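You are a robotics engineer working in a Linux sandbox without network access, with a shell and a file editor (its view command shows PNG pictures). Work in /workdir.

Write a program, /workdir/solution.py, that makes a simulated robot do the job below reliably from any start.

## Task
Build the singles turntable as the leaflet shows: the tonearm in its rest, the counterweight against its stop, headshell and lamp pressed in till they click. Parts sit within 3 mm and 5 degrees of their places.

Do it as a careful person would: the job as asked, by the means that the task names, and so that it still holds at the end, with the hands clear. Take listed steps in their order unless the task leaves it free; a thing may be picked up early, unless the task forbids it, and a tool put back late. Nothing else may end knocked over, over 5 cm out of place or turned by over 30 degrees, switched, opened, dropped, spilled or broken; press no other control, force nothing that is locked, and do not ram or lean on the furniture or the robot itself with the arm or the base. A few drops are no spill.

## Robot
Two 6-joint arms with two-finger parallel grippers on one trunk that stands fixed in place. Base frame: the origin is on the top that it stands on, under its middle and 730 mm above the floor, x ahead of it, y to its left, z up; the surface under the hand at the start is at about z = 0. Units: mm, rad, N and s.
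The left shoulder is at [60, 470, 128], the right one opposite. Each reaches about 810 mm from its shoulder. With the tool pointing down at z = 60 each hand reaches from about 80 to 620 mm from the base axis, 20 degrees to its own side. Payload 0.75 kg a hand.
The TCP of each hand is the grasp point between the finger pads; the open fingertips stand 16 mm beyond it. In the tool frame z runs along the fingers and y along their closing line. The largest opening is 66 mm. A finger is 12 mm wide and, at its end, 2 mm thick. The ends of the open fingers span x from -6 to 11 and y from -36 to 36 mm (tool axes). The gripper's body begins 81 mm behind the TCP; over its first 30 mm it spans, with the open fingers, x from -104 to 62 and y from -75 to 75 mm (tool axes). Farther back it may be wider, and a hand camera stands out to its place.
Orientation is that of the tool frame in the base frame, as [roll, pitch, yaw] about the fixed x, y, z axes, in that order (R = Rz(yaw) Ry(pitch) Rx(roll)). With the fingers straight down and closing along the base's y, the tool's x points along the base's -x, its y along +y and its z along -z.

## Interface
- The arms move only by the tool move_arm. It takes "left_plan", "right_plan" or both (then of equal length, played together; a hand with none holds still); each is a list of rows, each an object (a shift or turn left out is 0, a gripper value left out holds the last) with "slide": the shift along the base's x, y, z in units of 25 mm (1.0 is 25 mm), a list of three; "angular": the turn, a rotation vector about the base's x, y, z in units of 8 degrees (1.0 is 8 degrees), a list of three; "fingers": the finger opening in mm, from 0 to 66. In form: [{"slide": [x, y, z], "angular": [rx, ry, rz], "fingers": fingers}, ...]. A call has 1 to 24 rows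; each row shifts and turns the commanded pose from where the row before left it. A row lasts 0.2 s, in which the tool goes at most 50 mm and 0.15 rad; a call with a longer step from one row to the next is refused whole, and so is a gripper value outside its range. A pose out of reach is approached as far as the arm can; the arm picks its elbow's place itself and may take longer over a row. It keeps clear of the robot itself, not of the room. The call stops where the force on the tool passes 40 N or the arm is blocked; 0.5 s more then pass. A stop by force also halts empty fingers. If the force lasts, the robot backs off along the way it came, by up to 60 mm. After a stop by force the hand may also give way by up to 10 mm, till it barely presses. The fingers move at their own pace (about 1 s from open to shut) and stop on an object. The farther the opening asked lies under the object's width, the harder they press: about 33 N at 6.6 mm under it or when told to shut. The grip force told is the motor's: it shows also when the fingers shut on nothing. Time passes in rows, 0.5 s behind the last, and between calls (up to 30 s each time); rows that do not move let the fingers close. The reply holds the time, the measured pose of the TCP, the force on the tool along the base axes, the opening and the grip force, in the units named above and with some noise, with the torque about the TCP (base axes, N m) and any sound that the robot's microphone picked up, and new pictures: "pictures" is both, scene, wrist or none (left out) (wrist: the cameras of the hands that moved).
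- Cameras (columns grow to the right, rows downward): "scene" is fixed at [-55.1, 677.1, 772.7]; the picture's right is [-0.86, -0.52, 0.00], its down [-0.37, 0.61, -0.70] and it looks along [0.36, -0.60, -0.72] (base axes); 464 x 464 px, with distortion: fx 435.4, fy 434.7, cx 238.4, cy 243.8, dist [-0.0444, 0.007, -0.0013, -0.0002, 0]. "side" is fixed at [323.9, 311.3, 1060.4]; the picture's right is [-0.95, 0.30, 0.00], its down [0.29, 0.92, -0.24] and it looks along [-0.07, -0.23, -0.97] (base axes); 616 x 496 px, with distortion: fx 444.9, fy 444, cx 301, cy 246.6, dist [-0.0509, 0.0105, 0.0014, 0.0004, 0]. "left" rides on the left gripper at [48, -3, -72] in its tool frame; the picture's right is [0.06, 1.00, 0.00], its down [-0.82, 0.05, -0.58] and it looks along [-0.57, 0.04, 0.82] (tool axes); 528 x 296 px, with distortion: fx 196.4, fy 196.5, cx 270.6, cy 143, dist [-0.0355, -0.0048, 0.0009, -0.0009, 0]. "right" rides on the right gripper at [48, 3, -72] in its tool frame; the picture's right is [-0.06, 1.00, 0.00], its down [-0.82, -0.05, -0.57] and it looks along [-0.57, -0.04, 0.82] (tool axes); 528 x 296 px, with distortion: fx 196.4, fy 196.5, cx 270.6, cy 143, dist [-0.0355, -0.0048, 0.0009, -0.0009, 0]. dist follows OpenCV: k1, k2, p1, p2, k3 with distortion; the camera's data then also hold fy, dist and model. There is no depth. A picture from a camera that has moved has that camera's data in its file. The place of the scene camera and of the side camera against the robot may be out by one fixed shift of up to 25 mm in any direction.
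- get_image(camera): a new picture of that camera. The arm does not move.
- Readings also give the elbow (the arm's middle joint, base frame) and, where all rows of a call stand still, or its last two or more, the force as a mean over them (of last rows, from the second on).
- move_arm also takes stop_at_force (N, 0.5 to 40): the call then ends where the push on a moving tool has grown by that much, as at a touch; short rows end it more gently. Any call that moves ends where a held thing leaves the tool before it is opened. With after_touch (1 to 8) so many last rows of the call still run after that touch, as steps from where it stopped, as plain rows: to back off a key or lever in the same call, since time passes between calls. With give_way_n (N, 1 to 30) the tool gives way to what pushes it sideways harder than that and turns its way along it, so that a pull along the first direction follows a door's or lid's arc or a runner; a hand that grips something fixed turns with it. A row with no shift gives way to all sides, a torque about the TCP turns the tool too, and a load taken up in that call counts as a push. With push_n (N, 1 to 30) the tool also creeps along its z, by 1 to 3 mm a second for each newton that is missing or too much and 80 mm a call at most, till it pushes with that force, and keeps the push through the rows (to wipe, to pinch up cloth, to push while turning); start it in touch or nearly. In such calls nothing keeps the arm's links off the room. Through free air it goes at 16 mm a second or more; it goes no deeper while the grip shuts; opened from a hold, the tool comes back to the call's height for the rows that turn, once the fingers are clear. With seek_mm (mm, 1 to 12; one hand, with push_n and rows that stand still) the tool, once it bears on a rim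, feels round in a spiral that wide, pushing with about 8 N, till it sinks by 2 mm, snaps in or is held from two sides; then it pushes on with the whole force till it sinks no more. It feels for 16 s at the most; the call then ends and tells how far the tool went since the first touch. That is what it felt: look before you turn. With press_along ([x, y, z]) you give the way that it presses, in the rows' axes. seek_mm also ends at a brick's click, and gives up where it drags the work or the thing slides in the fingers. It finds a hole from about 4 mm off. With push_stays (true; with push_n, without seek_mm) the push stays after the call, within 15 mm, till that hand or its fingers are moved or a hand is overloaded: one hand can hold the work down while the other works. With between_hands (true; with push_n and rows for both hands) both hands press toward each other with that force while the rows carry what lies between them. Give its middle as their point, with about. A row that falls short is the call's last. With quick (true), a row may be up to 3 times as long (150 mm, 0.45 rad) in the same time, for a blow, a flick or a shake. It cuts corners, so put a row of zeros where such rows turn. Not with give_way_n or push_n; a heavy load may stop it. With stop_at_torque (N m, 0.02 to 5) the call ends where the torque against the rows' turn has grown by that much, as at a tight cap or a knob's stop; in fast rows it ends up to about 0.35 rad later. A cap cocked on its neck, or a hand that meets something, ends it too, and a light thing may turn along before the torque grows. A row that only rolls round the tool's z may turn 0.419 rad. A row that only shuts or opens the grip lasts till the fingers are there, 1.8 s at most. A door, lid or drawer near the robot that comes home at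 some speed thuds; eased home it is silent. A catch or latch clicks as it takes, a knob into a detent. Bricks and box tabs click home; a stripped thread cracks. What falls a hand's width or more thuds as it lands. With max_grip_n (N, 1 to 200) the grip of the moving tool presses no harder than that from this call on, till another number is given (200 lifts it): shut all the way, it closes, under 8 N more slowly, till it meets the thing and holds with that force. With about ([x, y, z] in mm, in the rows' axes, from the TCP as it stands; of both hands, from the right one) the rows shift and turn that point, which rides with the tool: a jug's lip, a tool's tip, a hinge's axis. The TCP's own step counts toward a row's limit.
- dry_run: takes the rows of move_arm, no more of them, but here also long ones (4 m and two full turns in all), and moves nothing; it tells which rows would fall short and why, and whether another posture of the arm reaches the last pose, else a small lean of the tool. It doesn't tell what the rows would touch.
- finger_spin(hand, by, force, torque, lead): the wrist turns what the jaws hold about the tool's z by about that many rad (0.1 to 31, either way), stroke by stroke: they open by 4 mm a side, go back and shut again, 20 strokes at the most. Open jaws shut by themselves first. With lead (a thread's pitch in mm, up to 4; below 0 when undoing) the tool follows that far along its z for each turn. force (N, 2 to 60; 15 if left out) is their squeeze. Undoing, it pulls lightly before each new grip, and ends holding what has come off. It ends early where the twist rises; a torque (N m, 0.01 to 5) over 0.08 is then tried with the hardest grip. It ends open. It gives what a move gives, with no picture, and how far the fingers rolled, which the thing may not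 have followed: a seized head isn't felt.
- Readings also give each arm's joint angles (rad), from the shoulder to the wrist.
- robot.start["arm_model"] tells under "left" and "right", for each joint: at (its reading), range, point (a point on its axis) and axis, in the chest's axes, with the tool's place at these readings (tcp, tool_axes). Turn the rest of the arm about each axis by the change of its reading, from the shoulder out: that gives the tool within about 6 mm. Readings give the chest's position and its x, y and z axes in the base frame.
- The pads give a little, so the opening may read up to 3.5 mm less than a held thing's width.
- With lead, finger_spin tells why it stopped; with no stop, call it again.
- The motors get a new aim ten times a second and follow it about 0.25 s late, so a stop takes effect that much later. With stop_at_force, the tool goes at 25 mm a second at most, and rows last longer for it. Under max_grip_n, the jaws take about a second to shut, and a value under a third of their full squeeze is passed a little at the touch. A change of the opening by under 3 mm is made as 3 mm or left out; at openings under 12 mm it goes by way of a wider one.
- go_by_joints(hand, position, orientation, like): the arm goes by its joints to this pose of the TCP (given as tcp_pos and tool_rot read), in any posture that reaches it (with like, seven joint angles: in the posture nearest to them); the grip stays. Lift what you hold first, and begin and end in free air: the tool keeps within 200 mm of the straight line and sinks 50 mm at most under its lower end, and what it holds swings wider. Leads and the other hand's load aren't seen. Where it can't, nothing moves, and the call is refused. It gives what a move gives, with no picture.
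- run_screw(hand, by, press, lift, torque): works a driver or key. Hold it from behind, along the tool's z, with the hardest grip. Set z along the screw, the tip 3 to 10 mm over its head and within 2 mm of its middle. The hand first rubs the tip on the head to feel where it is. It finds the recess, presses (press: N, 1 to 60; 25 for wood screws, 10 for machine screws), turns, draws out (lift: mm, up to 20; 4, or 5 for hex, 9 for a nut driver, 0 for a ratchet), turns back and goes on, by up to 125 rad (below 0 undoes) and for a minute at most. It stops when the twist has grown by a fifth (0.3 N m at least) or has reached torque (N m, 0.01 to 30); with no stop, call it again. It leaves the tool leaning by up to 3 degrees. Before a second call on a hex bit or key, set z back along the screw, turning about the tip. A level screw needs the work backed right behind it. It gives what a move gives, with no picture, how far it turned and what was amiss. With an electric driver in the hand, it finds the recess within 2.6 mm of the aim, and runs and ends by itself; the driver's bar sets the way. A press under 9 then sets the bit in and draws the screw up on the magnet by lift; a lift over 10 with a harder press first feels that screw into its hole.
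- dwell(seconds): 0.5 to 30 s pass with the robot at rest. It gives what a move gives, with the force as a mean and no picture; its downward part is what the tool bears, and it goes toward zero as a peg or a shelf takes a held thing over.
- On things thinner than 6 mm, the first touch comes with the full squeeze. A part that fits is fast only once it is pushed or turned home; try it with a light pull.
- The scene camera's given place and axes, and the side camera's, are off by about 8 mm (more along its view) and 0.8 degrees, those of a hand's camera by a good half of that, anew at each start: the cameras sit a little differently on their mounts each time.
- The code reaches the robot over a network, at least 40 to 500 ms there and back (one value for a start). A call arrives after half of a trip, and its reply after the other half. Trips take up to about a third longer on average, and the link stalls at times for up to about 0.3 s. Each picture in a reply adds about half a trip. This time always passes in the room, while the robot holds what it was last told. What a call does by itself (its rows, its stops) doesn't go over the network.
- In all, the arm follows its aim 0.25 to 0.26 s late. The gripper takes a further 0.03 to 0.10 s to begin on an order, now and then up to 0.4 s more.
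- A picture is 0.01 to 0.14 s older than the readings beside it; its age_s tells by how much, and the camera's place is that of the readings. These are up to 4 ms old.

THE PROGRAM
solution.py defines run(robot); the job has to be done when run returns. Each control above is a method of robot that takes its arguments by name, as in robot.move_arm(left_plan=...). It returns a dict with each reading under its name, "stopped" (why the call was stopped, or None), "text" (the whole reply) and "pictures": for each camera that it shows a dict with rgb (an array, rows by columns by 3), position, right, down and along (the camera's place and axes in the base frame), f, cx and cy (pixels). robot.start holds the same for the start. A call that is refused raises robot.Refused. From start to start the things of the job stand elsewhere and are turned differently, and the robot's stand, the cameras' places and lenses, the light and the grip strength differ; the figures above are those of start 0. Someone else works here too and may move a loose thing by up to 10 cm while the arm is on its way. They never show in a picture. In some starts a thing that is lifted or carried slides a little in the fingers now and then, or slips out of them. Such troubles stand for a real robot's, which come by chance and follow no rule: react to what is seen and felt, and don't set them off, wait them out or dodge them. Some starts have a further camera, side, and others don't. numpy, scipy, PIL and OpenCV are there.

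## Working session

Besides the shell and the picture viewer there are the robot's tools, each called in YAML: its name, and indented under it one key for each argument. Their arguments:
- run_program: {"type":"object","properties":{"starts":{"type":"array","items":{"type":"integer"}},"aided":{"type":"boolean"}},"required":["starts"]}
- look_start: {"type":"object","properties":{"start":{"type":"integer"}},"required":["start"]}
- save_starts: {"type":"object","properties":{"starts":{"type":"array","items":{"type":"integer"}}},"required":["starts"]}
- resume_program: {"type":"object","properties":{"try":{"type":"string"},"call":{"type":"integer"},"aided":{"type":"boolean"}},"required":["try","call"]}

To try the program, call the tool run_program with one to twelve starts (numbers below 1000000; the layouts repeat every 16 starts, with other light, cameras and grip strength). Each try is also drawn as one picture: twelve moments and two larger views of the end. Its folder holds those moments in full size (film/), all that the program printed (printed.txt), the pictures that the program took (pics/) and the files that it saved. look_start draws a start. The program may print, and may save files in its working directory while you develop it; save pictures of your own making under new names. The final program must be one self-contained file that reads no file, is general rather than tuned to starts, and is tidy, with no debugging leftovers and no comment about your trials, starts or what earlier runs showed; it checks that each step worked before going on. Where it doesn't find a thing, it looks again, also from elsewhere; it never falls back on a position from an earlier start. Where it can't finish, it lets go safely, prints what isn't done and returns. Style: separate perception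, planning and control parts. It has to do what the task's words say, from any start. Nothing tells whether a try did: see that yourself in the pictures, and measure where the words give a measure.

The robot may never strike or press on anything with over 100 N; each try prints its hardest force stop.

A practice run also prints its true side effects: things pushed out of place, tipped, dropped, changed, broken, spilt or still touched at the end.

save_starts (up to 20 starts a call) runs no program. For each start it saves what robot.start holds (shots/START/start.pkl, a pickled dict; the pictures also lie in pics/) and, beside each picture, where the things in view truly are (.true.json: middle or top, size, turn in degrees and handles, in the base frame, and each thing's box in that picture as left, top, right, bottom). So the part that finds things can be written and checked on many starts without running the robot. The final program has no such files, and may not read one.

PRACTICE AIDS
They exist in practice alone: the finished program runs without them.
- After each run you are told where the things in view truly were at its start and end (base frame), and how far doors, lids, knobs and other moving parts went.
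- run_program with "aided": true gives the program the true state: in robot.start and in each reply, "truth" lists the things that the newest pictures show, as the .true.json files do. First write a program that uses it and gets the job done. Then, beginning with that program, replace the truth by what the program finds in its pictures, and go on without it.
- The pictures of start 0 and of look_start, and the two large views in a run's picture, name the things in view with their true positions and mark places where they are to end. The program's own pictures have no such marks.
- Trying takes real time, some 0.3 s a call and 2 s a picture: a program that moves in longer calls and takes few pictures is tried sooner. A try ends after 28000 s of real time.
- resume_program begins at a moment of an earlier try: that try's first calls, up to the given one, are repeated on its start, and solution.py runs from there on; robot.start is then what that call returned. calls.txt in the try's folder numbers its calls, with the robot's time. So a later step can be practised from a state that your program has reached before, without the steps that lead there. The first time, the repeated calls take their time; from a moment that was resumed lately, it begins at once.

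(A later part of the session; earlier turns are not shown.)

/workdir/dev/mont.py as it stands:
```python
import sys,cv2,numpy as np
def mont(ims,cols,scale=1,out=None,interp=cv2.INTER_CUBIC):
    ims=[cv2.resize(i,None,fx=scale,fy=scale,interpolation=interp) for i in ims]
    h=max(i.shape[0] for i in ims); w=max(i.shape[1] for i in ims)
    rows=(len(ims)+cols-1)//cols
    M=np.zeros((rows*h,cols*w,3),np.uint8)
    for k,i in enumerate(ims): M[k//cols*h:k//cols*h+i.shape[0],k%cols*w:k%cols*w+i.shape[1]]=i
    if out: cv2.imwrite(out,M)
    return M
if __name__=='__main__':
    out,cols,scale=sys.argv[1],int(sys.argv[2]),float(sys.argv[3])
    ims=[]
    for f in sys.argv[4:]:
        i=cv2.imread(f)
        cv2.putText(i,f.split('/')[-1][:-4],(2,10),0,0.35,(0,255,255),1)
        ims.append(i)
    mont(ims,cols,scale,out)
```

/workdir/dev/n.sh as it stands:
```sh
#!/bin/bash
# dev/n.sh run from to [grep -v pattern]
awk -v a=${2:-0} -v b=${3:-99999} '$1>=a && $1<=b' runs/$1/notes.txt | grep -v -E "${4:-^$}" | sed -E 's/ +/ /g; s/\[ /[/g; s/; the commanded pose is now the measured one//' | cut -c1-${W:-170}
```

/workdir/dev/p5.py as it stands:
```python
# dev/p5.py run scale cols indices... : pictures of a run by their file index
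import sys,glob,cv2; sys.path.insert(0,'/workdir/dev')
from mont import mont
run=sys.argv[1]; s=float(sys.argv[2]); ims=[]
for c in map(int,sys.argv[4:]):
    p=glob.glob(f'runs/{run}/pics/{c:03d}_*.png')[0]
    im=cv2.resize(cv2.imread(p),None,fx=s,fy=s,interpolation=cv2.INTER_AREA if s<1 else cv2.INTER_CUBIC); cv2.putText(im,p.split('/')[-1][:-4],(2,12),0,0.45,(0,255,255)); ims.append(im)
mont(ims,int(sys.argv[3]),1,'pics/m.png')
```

```bash
cd /workdir; python - <<'E'
import glob
run='044_start1080'
calls=[int(l.split()[0]) for l in open(f'runs/{run}/calls.txt') if 'get_image' in l]
pics=sorted(int(p.split('/')[-1].split('_')[0]) for p in glob.glob(f'runs/{run}/pics/*.png'))[4:]
M=dict(zip(pics,calls)); print({k:v for k,v in M.items() if 170<k<335})
E
echo '{"fresh":"045_start1080"}' > dev/cfg.json; python dev/p5.py 044_start1080 0.6 4 174 179 186 188 190 192 195 197
```

```text
{172: 142, 174: 144, 179: 149, 186: 155, 188: 157, 190: 159, 192: 161, 195: 163, 197: 165, 201: 168, 203: 170, 207: 174, 211: 177, 215: 181, 218: 183, 229: 193, 231: 195, 237: 200, 240: 203, 242: 205, 253: 215, 255: 217, 261: 222, 264: 225, 266: 227, 277: 237, 279: 239, 285: 244, 289: 248, 291: 250, 296: 254, 299: 257, 301: 259, 319: 276, 321: 278, 324: 280, 326: 282, 329: 285, 331: 287}
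```

View /workdir/pics/m.png

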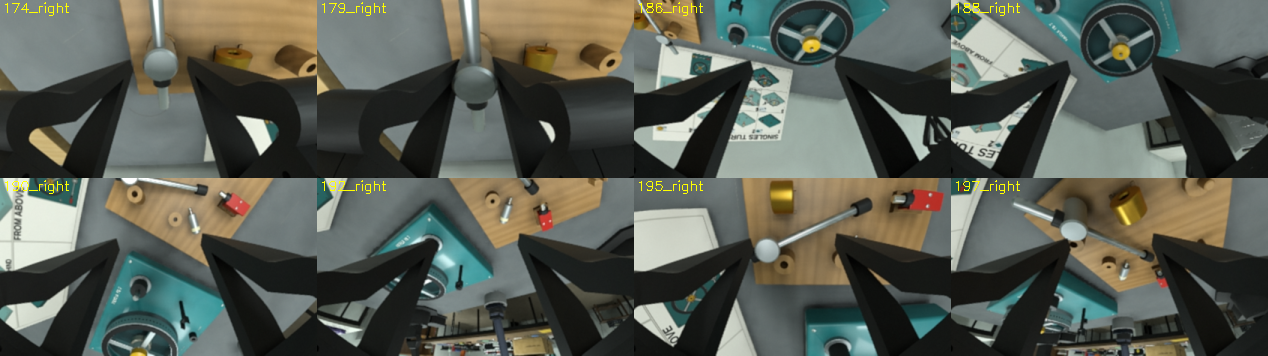

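```bash
cd /workdir && cat dev/cfg.json && ls dev | head -80 && diff -r src dev/src_043 && echo "src == src_043"; wc dev/solution_043.py solution.py
```

```text
{"fresh":"045_start1080"}
a1.py
a2.py
af.py
b1.py
b1a.pkl
b1b.pkl
b2.py
b3.py
ba.py
base.py
build.py
c1.py
c5.py
c6.py
c7.py
c8.py
c9.py
cal.pkl
casts.pkl
cfg.json
core.py
cr.py
cr2.py
cradle_views.pkl
ctl0.py
dimfit.py
dims.json
dims0.json
dims_new.json
e1.py
e2.py
e_grip.py
e_joint.py
e_joint2.py
e_k.py
e_lag.py
e_lag2.py
e_lag3.py
ed.py
f1.py
f2.py
f3.py
f4.py
fing.py
fric.py
g1.py
g2.py
gt
gt.py
hooks.py
j1.py
j2.py
j3.py
j4.py
j5.py
k1.py
k2.py
k3.py
kin0.py
ks.py
l1.py
l2.py
l3.py
l4.py
lint.py
m.sh
m1.pkl
mem.py
model0.py
mont.py
n.sh
ortho.py
p1.py
p2.py
p3.py
p4.py
p5.py
peck.py
plain.py
pmodel.py
src == src_043
  2770  16330 137217 dev/solution_043.py
  2882  16869 144120 solution.py
  5652  33199 281337 total
```

```bash
cd /workdir && cat dev/trace.py | head -130; ls runs 2>/dev/null | tail -20; ls | head -50
```

```text
# dev harness: records calls, traces job steps, replays an earlier record before going live
import pickle as _pickle, traceback as _tb, time as _time, json as _json, os as _os
np.set_printoptions(precision=1,suppress=True,linewidth=220)
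_TRUE={'spoked platter':'platter','spindle hub':'hub','tonearm':'tonearm','centre adapter':'adapter','counterweight':'weight','headshell':'headshell','stylus lamp':'lamp','turntable plinth':'plinth','parts board':'board','turntable leaflet':'leaflet'}
class Done(BaseException): pass
class Rec:
    def __init__(s,robot,old=None):
        s.robot=robot; s.old=old or []; s.start=old[0][2] if old else robot.start; s.Refused=robot.Refused if robot else ValueError
        s.log=[('start',{},s.start)]; s.notes=[]; s.depth=0; s.t0=_time.time(); s.truth={}; s.snaps=[]
    def __getattr__(s,n):
        def g(**k):
            if len(s.log)<len(s.old):
                n0,k0,r=s.old[len(s.log)]
                if n0!=n or set(k0)!=set(k): raise Done(f'replay differs at {len(s.log)}: {n0} {set(k0)} / {n} {set(k)}')
            elif s.robot is None: raise Done('end of record')
            else:
                try: r=getattr(s.robot,n)(**k)
                except s.Refused as e: r=('refused',str(e))
            s.log.append((n,k,r))
            if isinstance(r,tuple): s.note('REFUSED',r[1][:200]); raise s.Refused(r[1])
            for t in r.get('truth') or []: s.truth[_TRUE.get(t['name'],t['name'])]=t
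            lines=[l for l in r.get('text','').split('\n') if l and not l.startswith(('time_s','left_','right_','chest','truth','left joints','right joints','stopped in','force stops so far','stops so far'))]
            if n!='get_image' and (lines or r.get('stopped')): s.note('>>',(r.get('stopped') or '').replace('; the commanded pose is now the measured one','').replace('stopped in ',''),' | '.join(lines)[:400])
            return r
        return g
    def note(s,*a):
        line=f'{len(s.log)-1:4d} '+' '*s.depth+' '.join(str(x) for x in a); s.notes.append(line)
        if s.robot is None and _os.environ.get('V'): print(line,flush=True)
    def save(s):
        for n,k,r in s.log:
            if isinstance(r,dict):
                for p in r.get('pictures',{}).values(): p['rgb']=np.asarray(p['rgb'],np.uint8)
        _pickle.dump((s.log,s.notes),open('rec.pkl','wb')); open('notes.txt','w').write('\n'.join(s.notes)+'\n')
REC=None; JOB=None
def _short(v):
    if isinstance(v,Stance): return f"<{v.hand} w{v.grip.width:g} d{v.grip.spot[2]:g} lean{degrees_between(v.tool.R[:,2],-Z):.0f} op{v.opening:.0f} c{v.cost:.1f}>"
    if isinstance(v,Misfit): return f'aside {v.aside:.1f} short {v.short:.1f} tilt {v.tilt:.1f}'
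    if isinstance(v,Support): return f'{v.share*100:.0f}/{v.count:.0f}'
    if isinstance(v,Handover): return _short(v.giving)+_short(v.taking)+f' c{v.cost:.1f}'
    if isinstance(v,Pose): return str(v.t)
    if isinstance(v,(float,np.floating)): return f'{v:.2f}'
    if isinstance(v,tuple): return ' '.join(map(_short,v))
    if isinstance(v,(str,int,bool,np.bool_)): return str(v)
    if isinstance(v,dict) and v and isinstance(next(iter(v.values())),Support): return ' '.join(f'{k[:4]}{s.share*100:.0f}/{s.count:.0f}'+'!'*int(s.denies) for k,s in v.items() if s.count>8 and 'finger' not in k)
    if isinstance(v,list) and v and isinstance(v[0],Sighting): return ' '.join(f'[m{f.merit:.0f} s{f.support.share:.2f}/{f.support.count:.0f} o{f.odds/max(f.pixels,1):.1f}]' for f in v[:3])
    return ''
def _where(name):
    W=JOB.world
    if name not in W.parent: return '-'
    P=JOB.motion.pose(name); c=P(SHAPES[name].centre)
    out=f'{name} at {c} tilt {degrees_between(P.R[:,2],Z):.1f}'
    if name in REC.truth: t=REC.truth[name]; out+=f" true-est {np.array(t['centre'])-c} tilt {t['tilt']} yaw {t['yaw']}"
    return out
def _trace(owner,name,enter=False,after=None):
    f=owner[name] if isinstance(owner,dict) else getattr(owner,name,None)
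    if f is None: return
    def g(*a,**k):
        label=name+' '+' '.join(x for x in a if isinstance(x,str)); t=_time.time()
        if enter: REC.note(label,f'({_time.time()-REC.t0:.0f}s)'); REC.depth+=1
        try: r=f(*a,**k)
        except Unable as e:
            if not hasattr(e,'noted'): e.noted=1; REC.note('UNABLE',label,':',e)
            raise
        except Exception:
            if name in ('fit','review','put_down','withdraw','survey'): REC.note('CRASH',_tb.format_exc()[-700:].replace('\n',' / '))
            raise
        finally: REC.depth-=enter
        extra=after(a,r) if after else ''
        if not enter or _short(r) or extra: REC.note('='+label,_short(r),extra,f'{_time.time()-t:.0f}s' if _time.time()-t>5 and not enter else '')
        return r
    if isinstance(owner,dict): owner[name]=g
    else: setattr(owner,name,g)
def _held(a,r):
    W=JOB.world; n=[n for n,p in W.parent.items() if p==a[1]]
    return '' if not n else f'| held {W.mean[n[0]].t} ax {W.mean[n[0]].R[:,2]*57.3} gap {JOB.arms.gap(a[1])} | '+_where(n[0])
import io as _io
class _P(_pickle.Pickler):
    def persistent_id(s,o): return o.__name__ if isinstance(o,type) and globals().get(o.__name__) is o and o.__module__==Pose.__module__ else 'REC' if o is REC else None
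class _U(_pickle.Unpickler):
    def persistent_load(s,n): return globals()[n]
def snap(extra=None):
    if REC.robot is None: return
    with open(f'snap{len(REC.log)-1}.pkl','wb') as f: _P(f).dump((vars(JOB),extra))
def _snapping(owner,name):
    f=getattr(owner,name)
    def g(*a,**k): snap((name,a[1:])); return f(*a,**k)
    setattr(owner,name,g)
exec(open('/workdir/dev/hooks.py').read())
_run=run
def run(robot,old=None,cfg=None):
    global REC
    cfg=cfg or (_json.load(open('/workdir/dev/cfg.json')) if robot else {})
    REC=Rec(robot,old); init=Job.__init__
    def grab(s,r):
        global JOB; JOB=s
        if cfg.get('fresh'):
            now=REC.start; REC.start=_pickle.load(open(f"/workdir/runs/{cfg['fresh']}/rec.pkl",'rb'))[0][0][2]; REC.log[0]=('start',{},REC.start)
            relax=Arms.relax; Arms.relax=lambda *a:None; init(s,r); Arms.relax=relax; s.arms._read(now)
            for h in HANDS: s.arms.relax(h)
            return
        if not cfg.get('resume'): return init(s,r)
        state,extra=_U(open(f"/workdir/runs/{cfg['resume']}/snap{cfg['call']}.pkl",'rb')).load(); vars(s).update(state); s.seated=set(s.seated); vars(s.world).setdefault('shunned',{h:[] for h in HANDS}); s.clicked=set(state.get('clicked',state.get('pressed')))
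        REC.log+=[('skipped',{},{})]*cfg['call']
        if cfg.get('exec'): exec(open('/workdir/dev/'+cfg['exec']).read(),globals()); experiment(s,*extra[1])
    Job.__init__=grab
    try: _run(REC)
    except Done as e: print(e)
    except Exception: REC.note(_tb.format_exc()[-900:]); print(_tb.format_exc().strip().split('\n')[-1])
    Job.__init__=init
    if robot: REC.note('END',f'{_time.time()-REC.t0:.0f}s'); REC.save()
043_start1065
043_start1066
043_start1067
043_start1068
043_start1069
043_start1070
043_start1071
044_start1072
044_start1073
044_start1074
044_start1075
044_start1076
044_start1077
044_start1078
044_start1079
044_start1080
044_start1081
044_start1084
044_start1086
045_start1080
dev
pics
runs
shots
solution.py
src
start0
tab.py
```

```bash
cd /workdir && ls src && wc -l src/* && cat dev/m.sh
```

```text
00_head.py
10_geometry.py
15_linkage.py
20_models.py
30_camera.py
35_world.py
40_find.py
50_plan.py
60_control.py
70_job.py
    19 src/00_head.py
   306 src/10_geometry.py
    68 src/15_linkage.py
   168 src/20_models.py
   207 src/30_camera.py
   295 src/35_world.py
   353 src/40_find.py
   555 src/50_plan.py
   254 src/60_control.py
   516 src/70_job.py
  2741 total
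#!/bin/bash
# dev/m.sh run from to [keep-supports regex] [grep -v]: compact notes
dev/n.sh $1 $2 $3 "=track [a-z]+ *$|${5:-^$}" | cat >/dev/null
awk -v a=${2:-0} -v b=${3:-99999} '$1>=a && $1<=b' runs/$1/notes.txt | grep -v -E "=track [a-z]+ *$|${5:-^$}" | python -c "
import sys,re
keep='${4:-zzz}'
for l in sys.stdin:
    l=re.sub(r'\b(plin|boar|plat|tone|weig|hub|adap|leaf|head|lamp)(\d+)/\d+!? ?',lambda m:m[0] if re.search(keep,m[1]) or '!' in m[0] else '',l)
    l=re.sub(r' +',' ',l).replace('[ ','[').replace('true-est','t-e').replace(' tilt ',' t'); l=re.sub(r' \(\d+s\)| yaw \S+| [a-z]+ at ',' ',l)
    print(l.rstrip()[:${W:-170}])
"
```

```bash
cd /workdir && cat src/70_job.py
```

```text
# ======================================================================================
# The job
# ======================================================================================

class Missing(Unable):
    """A thing was not found although the whole work area was searched."""


class Askew(Unable):
    """A part does not lie in the fingers as it was thought to."""


class Scout:
    """Takes the hand cameras to where they are needed, and keeps the estimate true."""

    def __init__(self, motion):
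        self.motion, self.arms, self.world = motion, motion.arms, motion.world
        self.support = {}

    def look(self, hand, without=()):
        """Take in a picture from where a hand is, and tell each thing's support in it."""
        self.motion.check_load(hand)
        for name in self.world.children(hand):
            self.world.loosen(name, 0.25)
        self.support = observe(self.world, self.arms.view(hand), without)
        return self.support

    def sweep(self):
        """Pictures of the whole work area from above; one with the fingers half shut shows where each camera sits."""
        views = []
        for hand, side in (("right", -1), ("left", 1)):
            for y, tilt, opening in ((540, 0, WIDEST), (380, 0, 25), (220, 0, WIDEST), (115, 15, WIDEST)):
                tool = Pose(pointing(-90 * side, tilt), (290, side * y, 260))
                self.motion.travel(hand, self.arms.linkages[hand].solve(tool))
                if abs(self.arms.gap(hand) - opening) > 5:
                    self.arms.fingers(hand, opening)
                views.append(self.arms.view(hand))
                self.world.add_view(views[-1])
            calibrate(self.world, hand, [view for view in views if view.hand == hand])
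        return views

    def survey(self):
        """Find the things from above. Of one that is seen only dimly, the likeliest spot is noted."""
        world, views = self.world, self.sweep()
        for name in ("plinth", "board", "leaflet", "platter", "hub", "adapter", "lamp"):
            if name in world.parent:
                continue
            found = sight(world, name, views, rounds=FAR if name in UPRIGHT else FAR[1:] if name == "platter" else NEAR)
            if found and found[0].sound:
                world.adopt(found[0].world)
                if name == "board":
                    for part, cradle in CRADLES.items():
                        world.put(part, world.pose("board") @ cradle, TUMBLING, share=0.4)
                    world.fit(views, list(CRADLES))
            elif found:
                self.motion.lost[name] = found[0].world.centre(name)

    def look_at(self, target, distance, without=(), earlier=(), hands=HANDS):
        """A view of a spot, from another side than some earlier views; None where no idle hand gets there."""
        for hand in filter(self.world.children, HANDS):
            self.motion.go_home(hand)
        eyes = [self.world.camera(view).t for view in earlier]
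        options = [Planner(self.world, hand).viewpoints(target, self.arms.angles(hand), distance, eyes, without)
                   for hand in hands if not self.world.children(hand)]
        return self._look_from(heapq.merge(*options, key=lambda option: option[0]), without)

    def _look_from(self, viewpoints, without=()):
        for _, hand, angles in itertools.islice(viewpoints, 5):
            with suppress(Unable):
                self.motion.travel(hand, angles)
                if self.arms.gap(hand) < 45:
                    self.arms.fingers(hand, WIDEST)
                self.look(hand, without)
                return self.world.views[-1]
        return None

    def look_around(self, target, without=(), distance=70):
        first = self.look_at(target, distance, without)
        second = first and self.look_at(target, distance, without, [first], [first.hand])
        return [view for view in (first, second) if view]

    def look_across(self, name):
        """Have the idle hand look at a held part along the line on which the fingers close, if it gets there."""
        holder = self.world.parent[name]
        hand, target = OTHER[holder], self.motion.pose(name)(PARTS[name].guides).mean(0)
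        self.world.loosen(name, 0.6)
        self._look_from(self.motion.planner(hand).viewpoints(target, self.arms.angles(hand), without=[name],
                                                             along=self.motion.tool(holder).R[:, 1]))
        self.motion.go_home(hand)

    def locate(self, name):
        """Find a thing's pose from close by. Where it is not at its last place, search ever further from there."""
        world = self.world
        last = world.centre(name) if name in world.parent else self.motion.lost.get(name, np.array([300, -200, 0]))
        if self._examine(name, last):
            return
        if not world.children(name):
            world.forget(name)
        spots = sorted(SEARCH_SPOTS, key=lambda spot: np.linalg.norm(spot[:2] - last[:2]))
        for first in range(0, len(spots), 3):
            world.drop_views()
            views = [view for view in (self.look_at(spot, 170, [name]) for spot in spots[first:first + 3]) if view]
            found = views and sight(world, name, views)
            best = found and found[0].promising and found[0].world
            if best and self._examine(name, best.centre(name), [best.pose(name)]):
                return
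        raise Missing(f"the {name} is nowhere to be seen")

    def _examine(self, name, spot, known=()):
        """Look for a thing at a spot, also in known poses, and then where it seems to be; tell whether it was found."""
        world = self.world
        for _ in range(3):
            world.drop_views()
            views = self.look_around(np.r_[spot[:2], np.clip(spot[2], 10, 110)], [name], 200 if name in UPRIGHT else 70)
            found = views and sight(world, name, views, spot, 140, FAR if name in UPRIGHT else NEAR, known)
            if not found or not found[0].promising:
                return False
            spot, last, known = found[0].world.centre(name), spot, [found[0].world.pose(name)]
            if np.linalg.norm((spot - last)[:2]) < 30:
                best = self._make_sure(name, views, found)
                if best.sound:
                    world.adopt(best.world)
                return best.sound
        return False

    def _make_sure(self, name, views, found):
        """Add views from further sides while it is in doubt which way round a part lies; return the best sighting."""
        while len(views) < 4 and is_in_doubt(name, found):
            spot = found[0].world.centre(name)
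            view = self.look_at(spot, 70, [name], views, [views[0].hand])
            if not view:
                break
            views = views + [view]
            found = sight(self.world, name, views, spot, 40, known=[found[0].world.pose(name)])
        return found[0]


class Job:
    """The steps of the leaflet, each checked before the next."""

    TRIES = 12
    POKES = (8, 12, 16, 20, 25, 30)
    TAPS = (0, 180, 90, 270, 45, 225, 135, 315, 0, 180)     # the directions, in degrees, in which to feel for a hole

    def __init__(self, robot):
        self.arms = Arms(robot)
        self.world = World(self.arms.linkages, self.arms.mounts)
        self.motion = Motion(self.arms, self.world)
        self.scout = Scout(self.motion)
        self.seated, self.clicked, self.failures = set(), set(), dict.fromkeys(PARTS, 0)

    def holder(self, name):
        return self.world.parent.get(name) if self.world.parent.get(name) in HANDS else None

    def way(self, name):
        return self.world.pose(PARTS[name].mate).R @ PARTS[name].way

    def misfit(self, name):
        return PARTS[name].misfit(self.world.pose(PARTS[name].mate), self.motion.pose(name))

    # ---- taking

    def grasp(self, name, stance):
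        """Close in on a part by sight and shut the fingers on it. Returns its pose in the tool's frame."""
        motion, arms, hand, grip = self.motion, self.arms, stance.hand, stance.grip
        planned = stance.tool
        for standoff in (STANDOFF, 22):
            motion.move(hand, backed(stance.tool, standoff))
            if abs(arms.gap(hand) - stance.opening) > 2:
                arms.fingers(hand, stance.opening)
            support = self.scout.look(hand)[name]
            pose = motion.pose(name) if self.holder(name) else as_it_rests(name, motion.pose(name))
            stance.tool = nearest_tool([pose @ turn_ for turn_ in PARTS[name].alike], grip.held, stance.tool)
            if support.denies or stance.tool.apart(planned) > (25 if self.holder(name) else 10):
                raise Unable(f"the {name} is no longer where it was")
        try:
            if motion.planner(hand).strikes(stance.tool):
                raise Unable(f"there is no room to take the {name} as planned")
            motion.home_in(hand, stance.tool, stance.tool.R[:, 2], grip.pads, 1.2)
            arms.fingers(hand, 0)
            if not grip.least < arms.gap(hand) < grip.width + 3:
                raise Unable(f"the fingers have not got hold of the {name}")
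        except Unable:
            self.world.shunned[hand].append(stance.tool)
            arms.fingers(hand, stance.opening)
            motion.back_off(hand)
            raise
        motion.grips[hand] = grip
        return grip.held.moved((motion.tool(hand).inv(stance.tool(grip.spot)) - grip.spot) * [1, 0, 1])

    def check_hold(self, name, hand):
        if self.scout.look(hand)[name].denies:
            raise Askew(f"the {name} does not lie in the fingers as it should")

    def take(self, name):
        """Take a part up from where it lies, or draw it off its mate if it is on that askew."""
        engaged = PARTS[name].has_entered(self.misfit(name))
        for rider in self.world.children(name):
            self.seated.discard(rider)
            self.motion.lose(rider)
        stance = choose_grip(self.world, name) or choose_grip(self.world, name, leeway=LEEWAY)
        if not stance:
            raise Unable(f"the {name} lies where no hand can take it")
        held = self.grasp(name, stance)
        board = self.scout.support.get("board")
        self.world.drop_views()
        self.world.hold(name, stance.hand, held)
        self.clicked.discard(name)
        if engaged:
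            self.withdraw(name)
        else:
            self.motion.slide(stance.hand, self.motion.tool(stance.hand).moved(45 * Z))
        self.check_hold(name, stance.hand)
        if board and board.share > 0.6 and self.scout.support["board"].denies:
            self.world.shunned[stance.hand].append(stance.tool)
            self.let_go(name, stance.opening)
            raise Unable(f"the board has come up with the {name}")

    def hand_over(self, name, handover):
        giver, taker = handover.giving.hand, handover.taking.hand
        self.motion.travel(giver, self.world.angles_for(giver, handover.giving.tool))
        self.world.drop_views()
        self.check_hold(name, giver)
        self.world.doubt(self.world.views[-1], spread(4, 1))
        held = self.grasp(name, handover.taking)
        self.arms.fingers(giver, handover.giving.opening)
        self.world.hold(name, taker, held)
        self.motion.back_off(giver)
        self.check_hold(name, taker)

    def grip(self, name):
        return self.motion.grips[self.holder(name)].holding(self.world.mean[name])

    def make_ready(self, name):
        """Change the hold on a part, in mid-air or by way of the table, till it can be seated. Returns that stance."""
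        for changes in range(5):
            hand, grip = self.holder(name), self.grip(name)
            stance = grip.cost < MAKESHIFT and Planner(self.world, hand, leeway=LEEWAY).leaving(name, grip, 35)
            cost = stance.cost - 5 * (1 + changes) if stance else STRANDED
            if cost < HANDING:
                return stance
            relay = Relay(self.world, name, hand, LEEWAY)
            parking = relay.parking(grip, min(cost - PARKING, 16))
            handover = relay.handover(grip, PARKING + parking.cost + 5 * changes if parking else cost)
            if handover:
                self.hand_over(name, handover)
            elif stance and not parking:
                return stance
            else:
                self.put_down(name, parking)
                self.scout.locate(name)
                self.take(name)
        raise Askew(f"the {name} cannot be seated as it is held")

    # ---- seating

    def seating_tool(self, name, stance):
        """Where a stance's tool has to be, by the newest estimate, for its part to sit."""
        return nearest_tool(PARTS[name].seats(self.world.pose(PARTS[name].mate)), self.world.mean[name], stance.tool)

    def present(self, name, stance):
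        """Bring a held part, by sight, in line with its seat and just short of its mate."""
        world, motion, part, hand = self.world, self.motion, PARTS[name], stance.hand
        planned = stance.tool

        def before(distance):
            stance.tool = self.seating_tool(name, stance)
            if stance.tool.apart(planned, 60) > 25:
                raise Unable(f"the {name} or its seat has shifted")
            return stance.tool.moved(-(part.depth + distance) * self.way(name))

        world.drop_views()
        for distance in (18, 9, 9, 9):
            aimed = before(distance)
            motion.move(hand, aimed)
            self.check_hold(name, hand)
            for thing in {"plinth", part.mate} - {"hub"}:
                if self.scout.support[thing].denies:
                    raise Unable(f"the {thing} is not where it was thought to be")
            if distance == 18 and (name == "lamp" or self.failures[name]):
                self.scout.look_across(name)
            if distance < 18 and aimed.apart(before(distance)) < 2:
                break
        self.line_up(name, stance.tool)

    def line_up(self, name, line):
        """Bring a held part to just short of its mate, on the line along which the tool would come to a pose."""
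        part, way = PARTS[name], self.way(name)
        self.motion.home_in(self.holder(name), line.moved(-(part.depth + 2) * way), way,
                            self.world.mean[name](part.guides), 0.7)

    def enter(self, name, line, reach):
        """Tap a lined-up part on its mate till it goes in, each time a little aside of where it has sunk deepest.

        A tap goes so many mm at most. Returns the line on which the part went in.
        """
        part, hand, way = PARTS[name], self.holder(name), self.way(name)
        aside, guides = 1.7 * unit(np.cross(way, line.R[:, 1])), self.world.mean[name](part.guides)
        best, least = line, np.inf
        for direction in (None, *self.TAPS):
            if direction is not None:
                self.check_hold(name, hand)
                if np.linalg.norm(self.world.mean[name](part.guides) - guides, axis=1).max() > 3:
                    raise Unable(f"the {name} has shifted in the fingers")
                line = best.moved(turn(way, direction) @ aside)
                self.line_up(name, line)
            self.arms.press(hand, way, 4, reach)
            misfit = self.misfit(name)
            if part.has_entered(misfit):
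                return line
            if misfit.short < least - 0.4:
                best, least = line, misfit.short
        raise Unable(f"the {name} has not found its way onto its seat")

    def insert(self, name, stance):
        """Ease a presented part onto its mate and push it home."""
        arms, part, hand, clicks = self.arms, PARTS[name], stance.hand, self.arms.clicks
        line = self.enter(name, stance.tool, part.depth + 4)
        if not (part.clicks and arms.clicks > clicks):
            self.check_entry(name, hand)
            self.motion.shove(hand, line, self.way(name), self.world.mean[name](part.guides[0]), part.forces)
        if part.clicks and arms.clicks > clicks:
            self.clicked.add(name)
        elif part.clicks and part.button is None:
            self.check_entry(name, hand)
            raise Unable(f"the {name} has not clicked")

    def glide(self, name, stance):
        """Slide a presented part along its mate, and leave it lightly pushed against its stop."""
        hand, way = stance.hand, self.way(name)
        self.enter(name, stance.tool, 12)
        for _ in range(5):
            self.motion.advance(hand, self.seating_tool(name, stance).moved(3 * way), way)
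            reached = self.misfit(name).short < 2
            self.check_entry(name, hand)
            if reached:
                return
        if self.misfit(name).short > 5:
            raise Unable(f"the {name} has stuck on its way")

    def look_after_touch(self, name, hand):
        """Look at a part and at all that a push on it may have shifted, and tell the part's support."""
        self.world.loosen("plinth", 0.1)
        if PARTS[name].mate != "plinth":
            self.world.loosen(PARTS[name].mate, 0.7)
        return self.scout.look(hand)[name]

    def check_entry(self, name, hand):
        self.world.loosen(name, 0.3)
        if self.look_after_touch(name, hand).denies or not PARTS[name].has_entered(self.misfit(name)):
            raise Unable(f"the {name} has not gone onto its seat")

    def withdraw(self, name):
        """Draw a held part back from its mate, if it is at that."""
        hand, misfit, depth = self.holder(name), self.misfit(name), PARTS[name].depth
        if misfit.aside < 30 and -30 < misfit.short < depth + 10:
            self.motion.slide(hand, self.motion.tool(hand).moved((misfit.short - depth - 14) * self.way(name)), Motion.SLOW)

    def settle(self, name, along=0):
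        """From now on, take a part to be on its seat, give or take so many mm along its way."""
        part = PARTS[name]
        pose = self.world.pose(part.mate).inv @ self.motion.pose(name)
        seat = part.nearest_seat(Pose(), pose)
        seat.R = swing(pose.R[:, 2], seat.R[:, 2]) @ pose.R
        self.world.put(name, seat, part.slack(along), part.mate, 0.7)

    def release(self, name, stance):
        self.settle(name, along=4)
        self.arms.fingers(stance.hand, stance.opening)
        self.world.drop_views()
        self.motion.back_off(stance.hand)
        self.check_seat(name, stance.hand)

    def check_seat(self, name, hand):
        """Look at a part that was left on its seat and, where it shows poorly, again from another side."""
        if self.look_after_touch(name, hand).weak:
            view = self.scout.look_at(self.world.centre(name), 70, earlier=self.world.views[-1:])
            if not view or not self.scout.support[name].confirms:
                raise Unable(f"the {name} does not seem to sit right")

    def poke(self, name):
        """Press a part that has entered its mate home with shut fingertips."""
        world, motion, part = self.world, self.motion, PARTS[name]
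        stances = [stance for stance in (Planner(world, hand).poking(name) for hand in HANDS) if stance]
        if not stances:
            raise Unable(f"no hand can press on the {name}")
        stance = min(stances, key=lambda each: each.cost + 2 * (each.hand != world.views[-1].hand))
        hand, way, clicks = stance.hand, self.way(name), self.arms.clicks

        def above(distance):
            return stance.tool.moved(world.pose(name)(part.button) - stance.tool(FINGERTIP) - distance * way)

        motion.move(hand, above(40))
        self.check_entry(name, hand)
        self.arms.fingers(hand, 0)
        motion.slide(hand, above(14))
        self.check_entry(name, hand)
        motion.home_in(hand, above(3), way, [FINGERTIP], 0.8)
        self.arms.press(hand, way, 3, 6)
        motion.shove(hand, motion.tool(hand), way, FINGERTIP, self.POKES)
        if self.arms.clicks > clicks:
            self.clicked.add(name)
            self.settle(name)
        motion.slide(hand, above(40))
        self.arms.fingers(hand, WIDEST)
        self.check_seat(name, hand)

    def sits(self, name):
        return self.misfit(name).none and (name in self.clicked or not PARTS[name].clicks)

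    def fit(self, name):
        """One try at a step of the leaflet, from wherever the part is."""
        part = PARTS[name]
        for other in PARTS:
            if other != name and self.holder(other):
                self.put_down(other)
        if "plinth" not in self.world.parent or self.failures[name]:
            self.scout.locate("plinth")
        if not self.holder(name):
            self.scout.locate(name)
            if not (self.sits(name) or part.button is not None and part.has_entered(self.misfit(name))):
                self.take(name)
        if self.holder(name):
            stance = self.make_ready(name)
            self.present(name, stance)
            (self.glide if part.glides else self.insert)(name, stance)
            self.release(name, stance)
        if part.button is not None and not self.sits(name):
            self.poke(name)
        if not self.sits(name):
            raise Unable(f"the {name} does not seem to sit right")
        self.settle(name)

    def put_down(self, name, stance=None):
        """Lay a held part on the table: as planned, else ready to be seated, else just as it hangs from the hand."""
        hand, grip = self.holder(name), self.grip(name)
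        planner, hanging = Planner(self.world, hand, leeway=LEEWAY), [-grip.held.R[2]]
        stance = (stance or planner.parking(name, grip, PARTS[name].rests, 16, takers=[hand])
                  or planner.parking(name, grip, hanging, room=90) or planner.parking(name, grip, hanging, room=15))
        if not stance:
            raise Unable(f"there is no room to put the {name} down")
        self.motion.move(hand, stance.tool.moved(25 * Z))
        self.let_go(name, stance.opening)

    def let_go(self, name, opening):
        """Lower a held part till it bears on what lies under it, and leave it there."""
        hand = self.holder(name)
        for _ in range(8):
            height = self.motion.tool(hand).t[2]
            self.arms.press(hand, -Z, 4, 30)
            if height - self.motion.tool(hand).t[2] < 35:
                break
        pose = self.motion.pose(name)
        self.arms.fingers(hand, opening)
        self.world.put(name, pose, TUMBLING)
        self.motion.back_off(hand)

    def review(self, name):
        """Look at a seated part once more, and open its step again unless it plainly sits."""
        self.world.drop_views()
        self.world.loosen("plinth", 0.2)
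        self.world.loosen(name, 0.7)
        if self.scout.look_at(self.world.centre(name), 70) and (self.scout.support[name].weak or not self.sits(name)):
            self.seated.discard(name)

    # ---- the whole

    def attempt(self, step, *arguments):
        """Do a step, and return the trouble that it ran into, if any."""
        try:
            step(*arguments)
        except Exception as trouble:
            print(f"Trouble: {trouble}.")
            return trouble
        return None

    def recover(self, name, trouble):
        """Clear up after a failed try at a step."""
        self.failures[name] += self.TRIES // 3 if isinstance(trouble, Missing) else 1
        if self.holder(name):
            self.attempt(self.withdraw, name)
        if self.holder(name) and (isinstance(trouble, Askew) or self.failures[name] % 3 == 0):
            self.attempt(self.put_down, name)
        if PARTS[name].mate == "tonearm":
            self.attempt(self.review, "tonearm")

    def open_steps(self):
        return [name for name in PARTS if name not in self.seated]

    def assemble(self):
        """Do the open steps in their order, till none is left or one has failed too often."""
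        while self.open_steps() and self.failures[self.open_steps()[0]] < self.TRIES:
            name = self.open_steps()[0]
            trouble = self.attempt(self.fit, name)
            if trouble:
                self.recover(name, trouble)
            else:
                self.seated.add(name)

    def build(self):
        self.attempt(self.scout.survey)
        self.assemble()
        if not self.open_steps():
            for name in list(PARTS)[:0:-1]:
                self.attempt(self.review, name)
            self.assemble()
        for hand in HANDS:
            for name in self.world.children(hand):
                if self.attempt(self.put_down, name) and self.holder(name):
                    self.attempt(self.let_go, name, min(self.arms.gap(hand) + 10, WIDEST))
            self.attempt(self.motion.go_home, hand)
        print("Not done: " + ", ".join(self.open_steps()) + "." if self.open_steps() else "The turntable is built.")


def run(robot):
    Job(robot).build()
```

```bash
cd /workdir && W=170 dev/m.sh 045_start1080 135 330 | head -220; ls runs/045_start1080 | head -20
```

```text
 135 =push left 7N off [-0. 0.1 -0. ] [-0.1 -0. -0.3] F[-2.1, 2.4, 0.1] aside 0.3 short -0.2 t1.0
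 136 =insert adapter aside 0.7 short -0.2 t0.9
 136 release adapter
 139 =look left
 139 =release adapter aside 0.1 short -0.8 t0.0
 139 =sits adapter True aside 0.1 short -0.8 t0.0 [330.6 87.8 86.2] t0.2 t-e [-0.6 2.2 -0.2] t0
 139 fit tonearm
 139 locate tonearm
 142 =look right
 144 =look right
 144 =sight tonearm [m232 s0.70/235 o1.0] [m232 s0.70/235 o1.0] [m232 s0.70/235 o1.0]
 144 =locate tonearm [405.1 -339.1 44.7] t0.9 t-e [4.9 6.1 0.3] t90
 144 =sits tonearm False aside 287.1 short -47.2 t1.0 [405.1 -339.1 44.7] t0.9 t-e [4.9 6.1 0.3] t90
 144 take tonearm
 144 =choose_grip tonearm <right w25.8 d4 lean0 op44 c0.0>
 144 grasp tonearm
 147 =look right
 149 =look right
 150 =home_in right 1.18
 151 =grasp tonearm [1.8 0. 24.4] gap 25.1
 153 =look right | held [3.1 0. 23.9] ax [-0.8 0. -57.3] gap 25.1 | [403.6 -337.2 87.9] t1.1 t-e [6.4 5.2 -0.9] t90
 153 =take tonearm [403.6 -337.2 87.9] t1.1 t-e [6.4 5.2 -0.9] t90
 153 =make_ready tonearm <right w25.8 d4 lean1 op44 c0.6>
 153 present tonearm
 155 =track lamp [373.3 -225.8 26.1]
 155 =look right | held [3.1 0. 23.9] ax [-0.6 -0. -57.3] gap 25.1 | [355.2 -55. 127.5] t0.3 t-e [2.8 3. -1.5] t91
 157 =look right | held [3.2 0. 23.8] ax [-0.7 0. -57.3] gap 25.1 | [355.5 -57.4 117.1] t0.2 t-e [3.5 3.4 -2.1] t91
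 162 =home_in right 1.60 6s
 162 =present tonearm aside 0.2 short 21.3 t0.1
 162 insert tonearm
 164 =press right 4N aside 1.7 short -0.4 t1.4 gap 25.1
 165 =look right | held [3.5 -0.1 23.8] ax [-1.9 0.5 -57.3] gap 25.1 | [354.4 -58.5 92.9] t0.8 t-e [3.6 3.5 -1.9] t90
 166 =push right 7N off [-1.1 -0.3 1.2] [0.2 -0.2 -0.2] F[-8.6, -8.3, -2.5] aside 1.1 short 2.0 t1.1
 167 =insert tonearm aside 1.1 short 2.2 t1.1
 167 release tonearm
 170 =look right
 170 =release tonearm aside 0.4 short -0.4 t0.4
 170 =sits tonearm True aside 0.4 short -0.4 t0.4 [354.8 -57.8 91.7] t0.4 t-e [2.2 2.8 -0.7] t90
 170 fit weight
 170 locate weight
 173 =look right
 175 =look right
 175 =sight weight [m226 s0.78/134 o2.5] [m225 s0.78/133 o2.5] [m217 s0.79/109 o2.4]
 175 =locate weight [460.6 -272.3 32.2] t92.6 t-e [4.4 6.3 -0.2] t90
 175 =sits weight False aside 224.6 short 39.3 t3.7 [460.6 -272.3 32.2] t92.6 t-e [4.4 6.3 -0.2] t90
 175 take weight
 175 =choose_grip weight <right w31.5 d8 lean0 op50 c0.0>
 175 grasp weight
 179 =look right
 181 =look right
 182 =home_in right 0.92
 183 =grasp weight [2.1 0. 6.3] gap 30.5
 185 =look right | held [2.1 -0. 6.7] ax [-57.3 -0.1 1.4] gap 30.5 | [460.7 -270. 74.3] t92.1 t-e [4.3 6. -0.3] t89
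 185 =take weight [460.7 -270. 74.3] t92.1 t-e [4.3 6. -0.3] t89
 185 =make_ready weight <right w31.5 d8 lean15 op50 c0.6>
 185 present weight
 186 >> row 5 (right hand): the held thing left the tool
 188 UNABLE present weight : the weight has slipped out of the fingers
 188 review tonearm
 191 =look right
 191 =sits tonearm True aside 0.5 short -0.8 t0.2 [355.7 -59.1 90.9] t0.2 t-e [1.3 4.1 0.1] t90
 191 =review tonearm True
 191 fit weight
 191 locate plinth
 193 =look right
 196 =look right
 196 =sight plinth [m1172 s0.80/169 o1.0] [m1172 s0.80/169 o1.0] [m594 s0.28/167 o0.6] 5s
 196 =locate plinth [324.4 46.3 53.1] t0.1 t-e [0.6 3.7 0.9] t0
 196 locate weight
 198 =look right
 200 =look right
 200 =sight weight [m0 s0.85/3 o1.2] [m-4 s0.46/6 o0.5] [m-5 s0.36/38 o-2.3]
 202 =look right
 204 =look right
 204 =sight weight [m231 s0.77/132 o2.5] [m230 s0.76/132 o2.5] [m229 s0.77/127 o2.5]
 204 =locate weight [457.7 -313.3 31.9] t92.2 t-e [5.3 7.3 0.1] t90
 204 =sits weight False aside 263.6 short 38.6 t11.2 [457.7 -313.3 31.9] t92.2 t-e [5.3 7.3 0.1] t90
 204 take weight
 204 =choose_grip weight <right w31.5 d11 lean15 op40 c2.9>
 204 grasp weight
 208 =look right
 210 =look right
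 211 =home_in right 0.86
 212 =grasp weight [1.8 0. 8.4] gap 31.1
 214 =look right | held [2.1 -0. 8.7] ax [-57.3 -0.1 1. ] gap 31.1 | [456.7 -313.3 72.3] t91.8 t-e [5.3 6.3 -0.3] t89
 214 =take weight [456.7 -313.3 72.3] t91.8 t-e [5.3 6.3 -0.3] t89
 214 =make_ready weight <right w31.5 d11 lean15 op50 c0.6>
 214 present weight
 216 =look right | held [1.8 -0.1 8.8] ax [-57.3 -0.1 1.2] gap 31.1 | [468.1 -61.5 101. ] t90.1 t-e [1.9 5.5 -0. ] t91
 216 look_across weight
 219 =look left
 221 =look_across weight [469.3 -59.7 101.2] t88.4 t-e [1.7 6.7 -1.2] t91
 223 =look right | held [1.7 0. 8.6] ax [-57.3 0.1 0.2] gap 31.1 | [460.6 -61. 96.5] t91.0 t-e [1.4 6. -0.5] t90
 227 =home_in right 1.03 9s
 227 =present weight aside 0.6 short 30.3 t0.3
 227 glide weight
 229 =press right 4N aside 2.0 short -0.1 t0.6 gap 31.1
 230 =advance right aside 1.6 short -0.1 t0.5 F[4.1, 1.2, 2.8]
 231 =look right | held [1.8 -0. 9.1] ax [-57.3 -0. 1.6] gap 31.1 | [424.4 -61.1 102.7] t90.7 t-e [1.6 5.1 0.3] t91
 231 =glide weight aside 1.2 short 0.5 t1.8
 231 release weight
 234 =look right
 234 =release weight aside 0.1 short 1.0 t0.1
 234 =sits weight True aside 0.1 short 1.0 t0.1 [425.2 -60.1 100.7] t91.1 t-e [1.8 5.1 -0.7] t88
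 234 fit headshell
 234 locate headshell
 236 =look right
 238 =look right
 238 =sight headshell [m274 s0.74/157 o2.7] [m273 s0.74/157 o2.7] [m271 s0.74/150 o2.7]
 238 =locate headshell [318. -264.7 35. ] t1.1 t-e [6. 4.7 0. ] t90
 238 =sits headshell False aside 215.6 short -68.0 t0.9 [318. -264.7 35. ] t1.1 t-e [6. 4.7 0. ] t90
 238 take headshell
 238 =choose_grip headshell <right w18 d4 lean0 op36 c0.0>
 238 grasp headshell
 241 =look right
 243 =look right
 244 =home_in right 1.12
 245 =grasp headshell [-25.6 0. 5.6] gap 15.9
 247 =look right | held [-26.2 -0.2 6.1] ax [0.2 -0.2 -57.3] gap 15.9 | [318.2 -264.8 77.4] t0.3 t-e [4.8 4.8 0.6] t90
 247 =take headshell [318.2 -264.8 77.4] t0.3 t-e [4.8 4.8 0.6] t90
 247 =make_ready headshell <right w18 d4 lean1 op36 c0.1>
 247 present headshell
 249 =look right | held [-26.5 -0.2 6. ] ax [1.1 -0.1 -57.3] gap 15.9 | [222.6 -59.9 99.5] t0.4 t-e [1.4 2.9 0.5] t89
 251 =look right | held [-26.6 -0.3 5.8] ax [2. 0. -57.3] gap 15.9 | [232.1 -57.5 104.2] t1.6 t-e [1.9 2.5 0.8] t86
 253 =home_in right 0.51
 253 =present headshell aside 0.5 short 11.8 t0.1
 253 insert headshell
 255 =press right 4N aside 1.7 short 0.1 t0.9 gap 15.9
 256 =look right | held [-26.3 -0.1 5.7] ax [1. 0.3 -57.3] gap 15.9 | [250.9 -56.8 104.6] t4.5 t-e [2.1 2.8 0.4] t85
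 257 =push right 8N off [0.5 1.5 0.1] [0.1 0.4 -0.1] F[-5.1, 5.5, 2.7] aside 1.1 short 0.3 t1.0
 258 =push right 12N off [0.3 1.5 0.1] [0.1 0.3 -0.2] F[-10.3, 1.5, 2.0] aside 1.1 short 0.1 t0.9
 259 >> heard: snap
 259 =push right 15N off [0.9 1.5 -0. ] [0.2 -0. -0.2] F[-9.7, 6.2, 4.0] aside 0.9 short -0.7 t0.6
 260 =insert headshell aside 1.0 short -0.6 t0.5
 260 release headshell
 263 =look right
 263 =release headshell aside 0.1 short 0.0 t0.0
 263 =sits headshell True aside 0.1 short 0.0 t0.0 [250.2 -56.9 98. ] t0.4 t-e [2.8 2.9 -1. ] t90
 263 fit lamp
 263 locate lamp
 266 =look right
 268 =look right
 268 =sight lamp [m130 s0.73/166 o1.6] [m127 s0.72/161 o1.6] [m123 s0.68/168 o1.6]
 268 =locate lamp [355. -213.9 24.7] t93.8 t-e [4. 4.9 -0.7] t90
 268 =sits lamp False aside 282.9 short -42.8 t93.8 [355. -213.9 24.7] t93.8 t-e [4. 4.9 -0.7] t90
 268 take lamp
 268 =choose_grip lamp <right w14 d13 lean40 op32 c4.0> 37s
 268 grasp lamp
 272 =look right
 274 =look right
 275 =home_in right 1.05
 276 =grasp lamp [-17. 0. 28.9] gap 13.5
 278 =look right | held [-15.3 -0.3 27.3] ax [43.6 0.6 -37.2] gap 13.5 | [352.9 -211.9 66.7] t89.6 t-e [6.1 2.9 -1.7] t90
 278 =take lamp [352.9 -211.9 66.7] t89.6 t-e [6.1 2.9 -1.7] t90
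 278 =make_ready lamp <right w14 d13 lean50 op23 c8.6>
 278 present lamp
 281 =look right | held [-15.9 -0.2 27.4] ax [44.2 0.5 -36.4] gap 13.5 | [228.6 14.5 102.3] t1.2 t-e [2.4 3.5 -2.3] t1
 281 look_across lamp
 284 =look left
 286 =look_across lamp [229.4 16.2 99.5] t0.8 t-e [1.6 2.8 -0.5] t1
 288 =look right | held [-16.3 -0.1 27.6] ax [44.5 0.3 -36.1] gap 13.5 | [225.5 12.2 92.6] t1.0 t-e [2.5 3.8 -1.6] t0
 293 =home_in right 1.10 9s
 293 =present lamp aside 0.9 short 13.5 t0.1
 293 insert lamp
 295 =press right 4N aside 2.5 short 11.9 t0.8 gap 13.5
 296 =look right | held [-16.1 -0.1 27.2] ax [44.5 0.3 -36.1] gap 13.5 | [227.9 14.1 83.9] t0.8 t-e [2.1 3.9 -1.9] t2
 297 =home_in right 0.50
 299 =press right 4N aside 1.3 short 2.8 t1.0 gap 13.5
 300 =look right | held [-15.8 -0. 26.4] ax [44.8 0.2 -35.8] gap 13.5 | [225.3 11.8 75. ] t0.6 t-e [2.7 3.2 -3. ] t1
 301 =push right 6N off [0.2 -0. -0.3] [0.1 -0.5 0.2] F[1.8, 3.0, 2.0] aside 1.9 short 3.4 t0.1
 302 =push right 9N off [0.3 -0. -0.1] [0.2 -0.1 0. ] F[0.7, 0.9, 5.3] aside 2.0 short 3.3 t0.3
 303 =push right 12N off [0.2 0.1 -0.2] [-0.1 -0.2 0.2] F[2.3, 3.6, 7.6] aside 2.0 short 3.2 t0.4
 304 =insert lamp aside 1.9 short 3.5 t0.4
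 304 release lamp
 307 =look right
 307 =release lamp aside 0.4 short 0.8 t0.1
 307 =sits lamp False aside 0.4 short 0.8 t0.1 [226.2 12.4 72.4] t0.2 t-e [1.8 2.6 -0.4] t0
 307 poke lamp
 310 =look right
 313 =look right
 314 =home_in right 1.27
 316 =press right 3N [224. 10.3 97.5] gap 0.0
 317 =push right 8N off [0.3 0. -0.6] [0. -0. 0.1] F[1.9, 6.7, 7.3]
 318 =push right 12N off [0.1 -0.2 -0.2] [0. 0. 0.1] F[5.3, 12.8, 12.7]
 319 =push right 16N off [-0. -0.5 -0.1] [-0. -0. 0.1] F[2.7, 7.7, 14.9]
 320 >> heard: snap
 320 =push right 20N off [-0.1 -0.9 -1.1] [-0.1 0. 0.1] F[2.0, 9.5, 16.8]
 324 =look right
 324 =poke lamp [226.2 12.1 71.7] t0.3 t-e [1.8 2.9 -0.7] t0
 324 =sits lamp True aside 0.3 short 0.1 t0.3 [226.2 12.1 71.7] t0.3 t-e [1.8 2.9 -0.7] t0
 324 review lamp
 326 =look right
 326 =sits lamp True aside 0.4 short -0.3 t0.3 [226.3 11.7 71.2] t0.3 t-e [1.7 3.3 -0.2] t0
 326 =review lamp True
 326 review headshell
 328 =look right
 328 =sits headshell True aside 0.1 short -0.1 t0.5 [250. -57.1 98. ] t0.8 t-e [3. 3.1 -1. ] t90
 328 =review headshell True
 328 review weight
 330 =look right
 330 =sits weight True aside 0.3 short 0.5 t0.1 [423.6 -60.9 101.2] t90.1 t-e [2.4 5.9 -0.2] t90
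 330 =review weight True
 330 review tonearm
calls.txt
film
film.png
notes.txt
pics
printed.txt
rec.pkl
snap106.pkl
snap124.pkl
snap139.pkl
snap153.pkl
snap170.pkl
snap185.pkl
snap191.pkl
snap214.pkl
snap234.pkl
snap24.pkl
snap247.pkl
snap263.pkl
snap278.pkl
```

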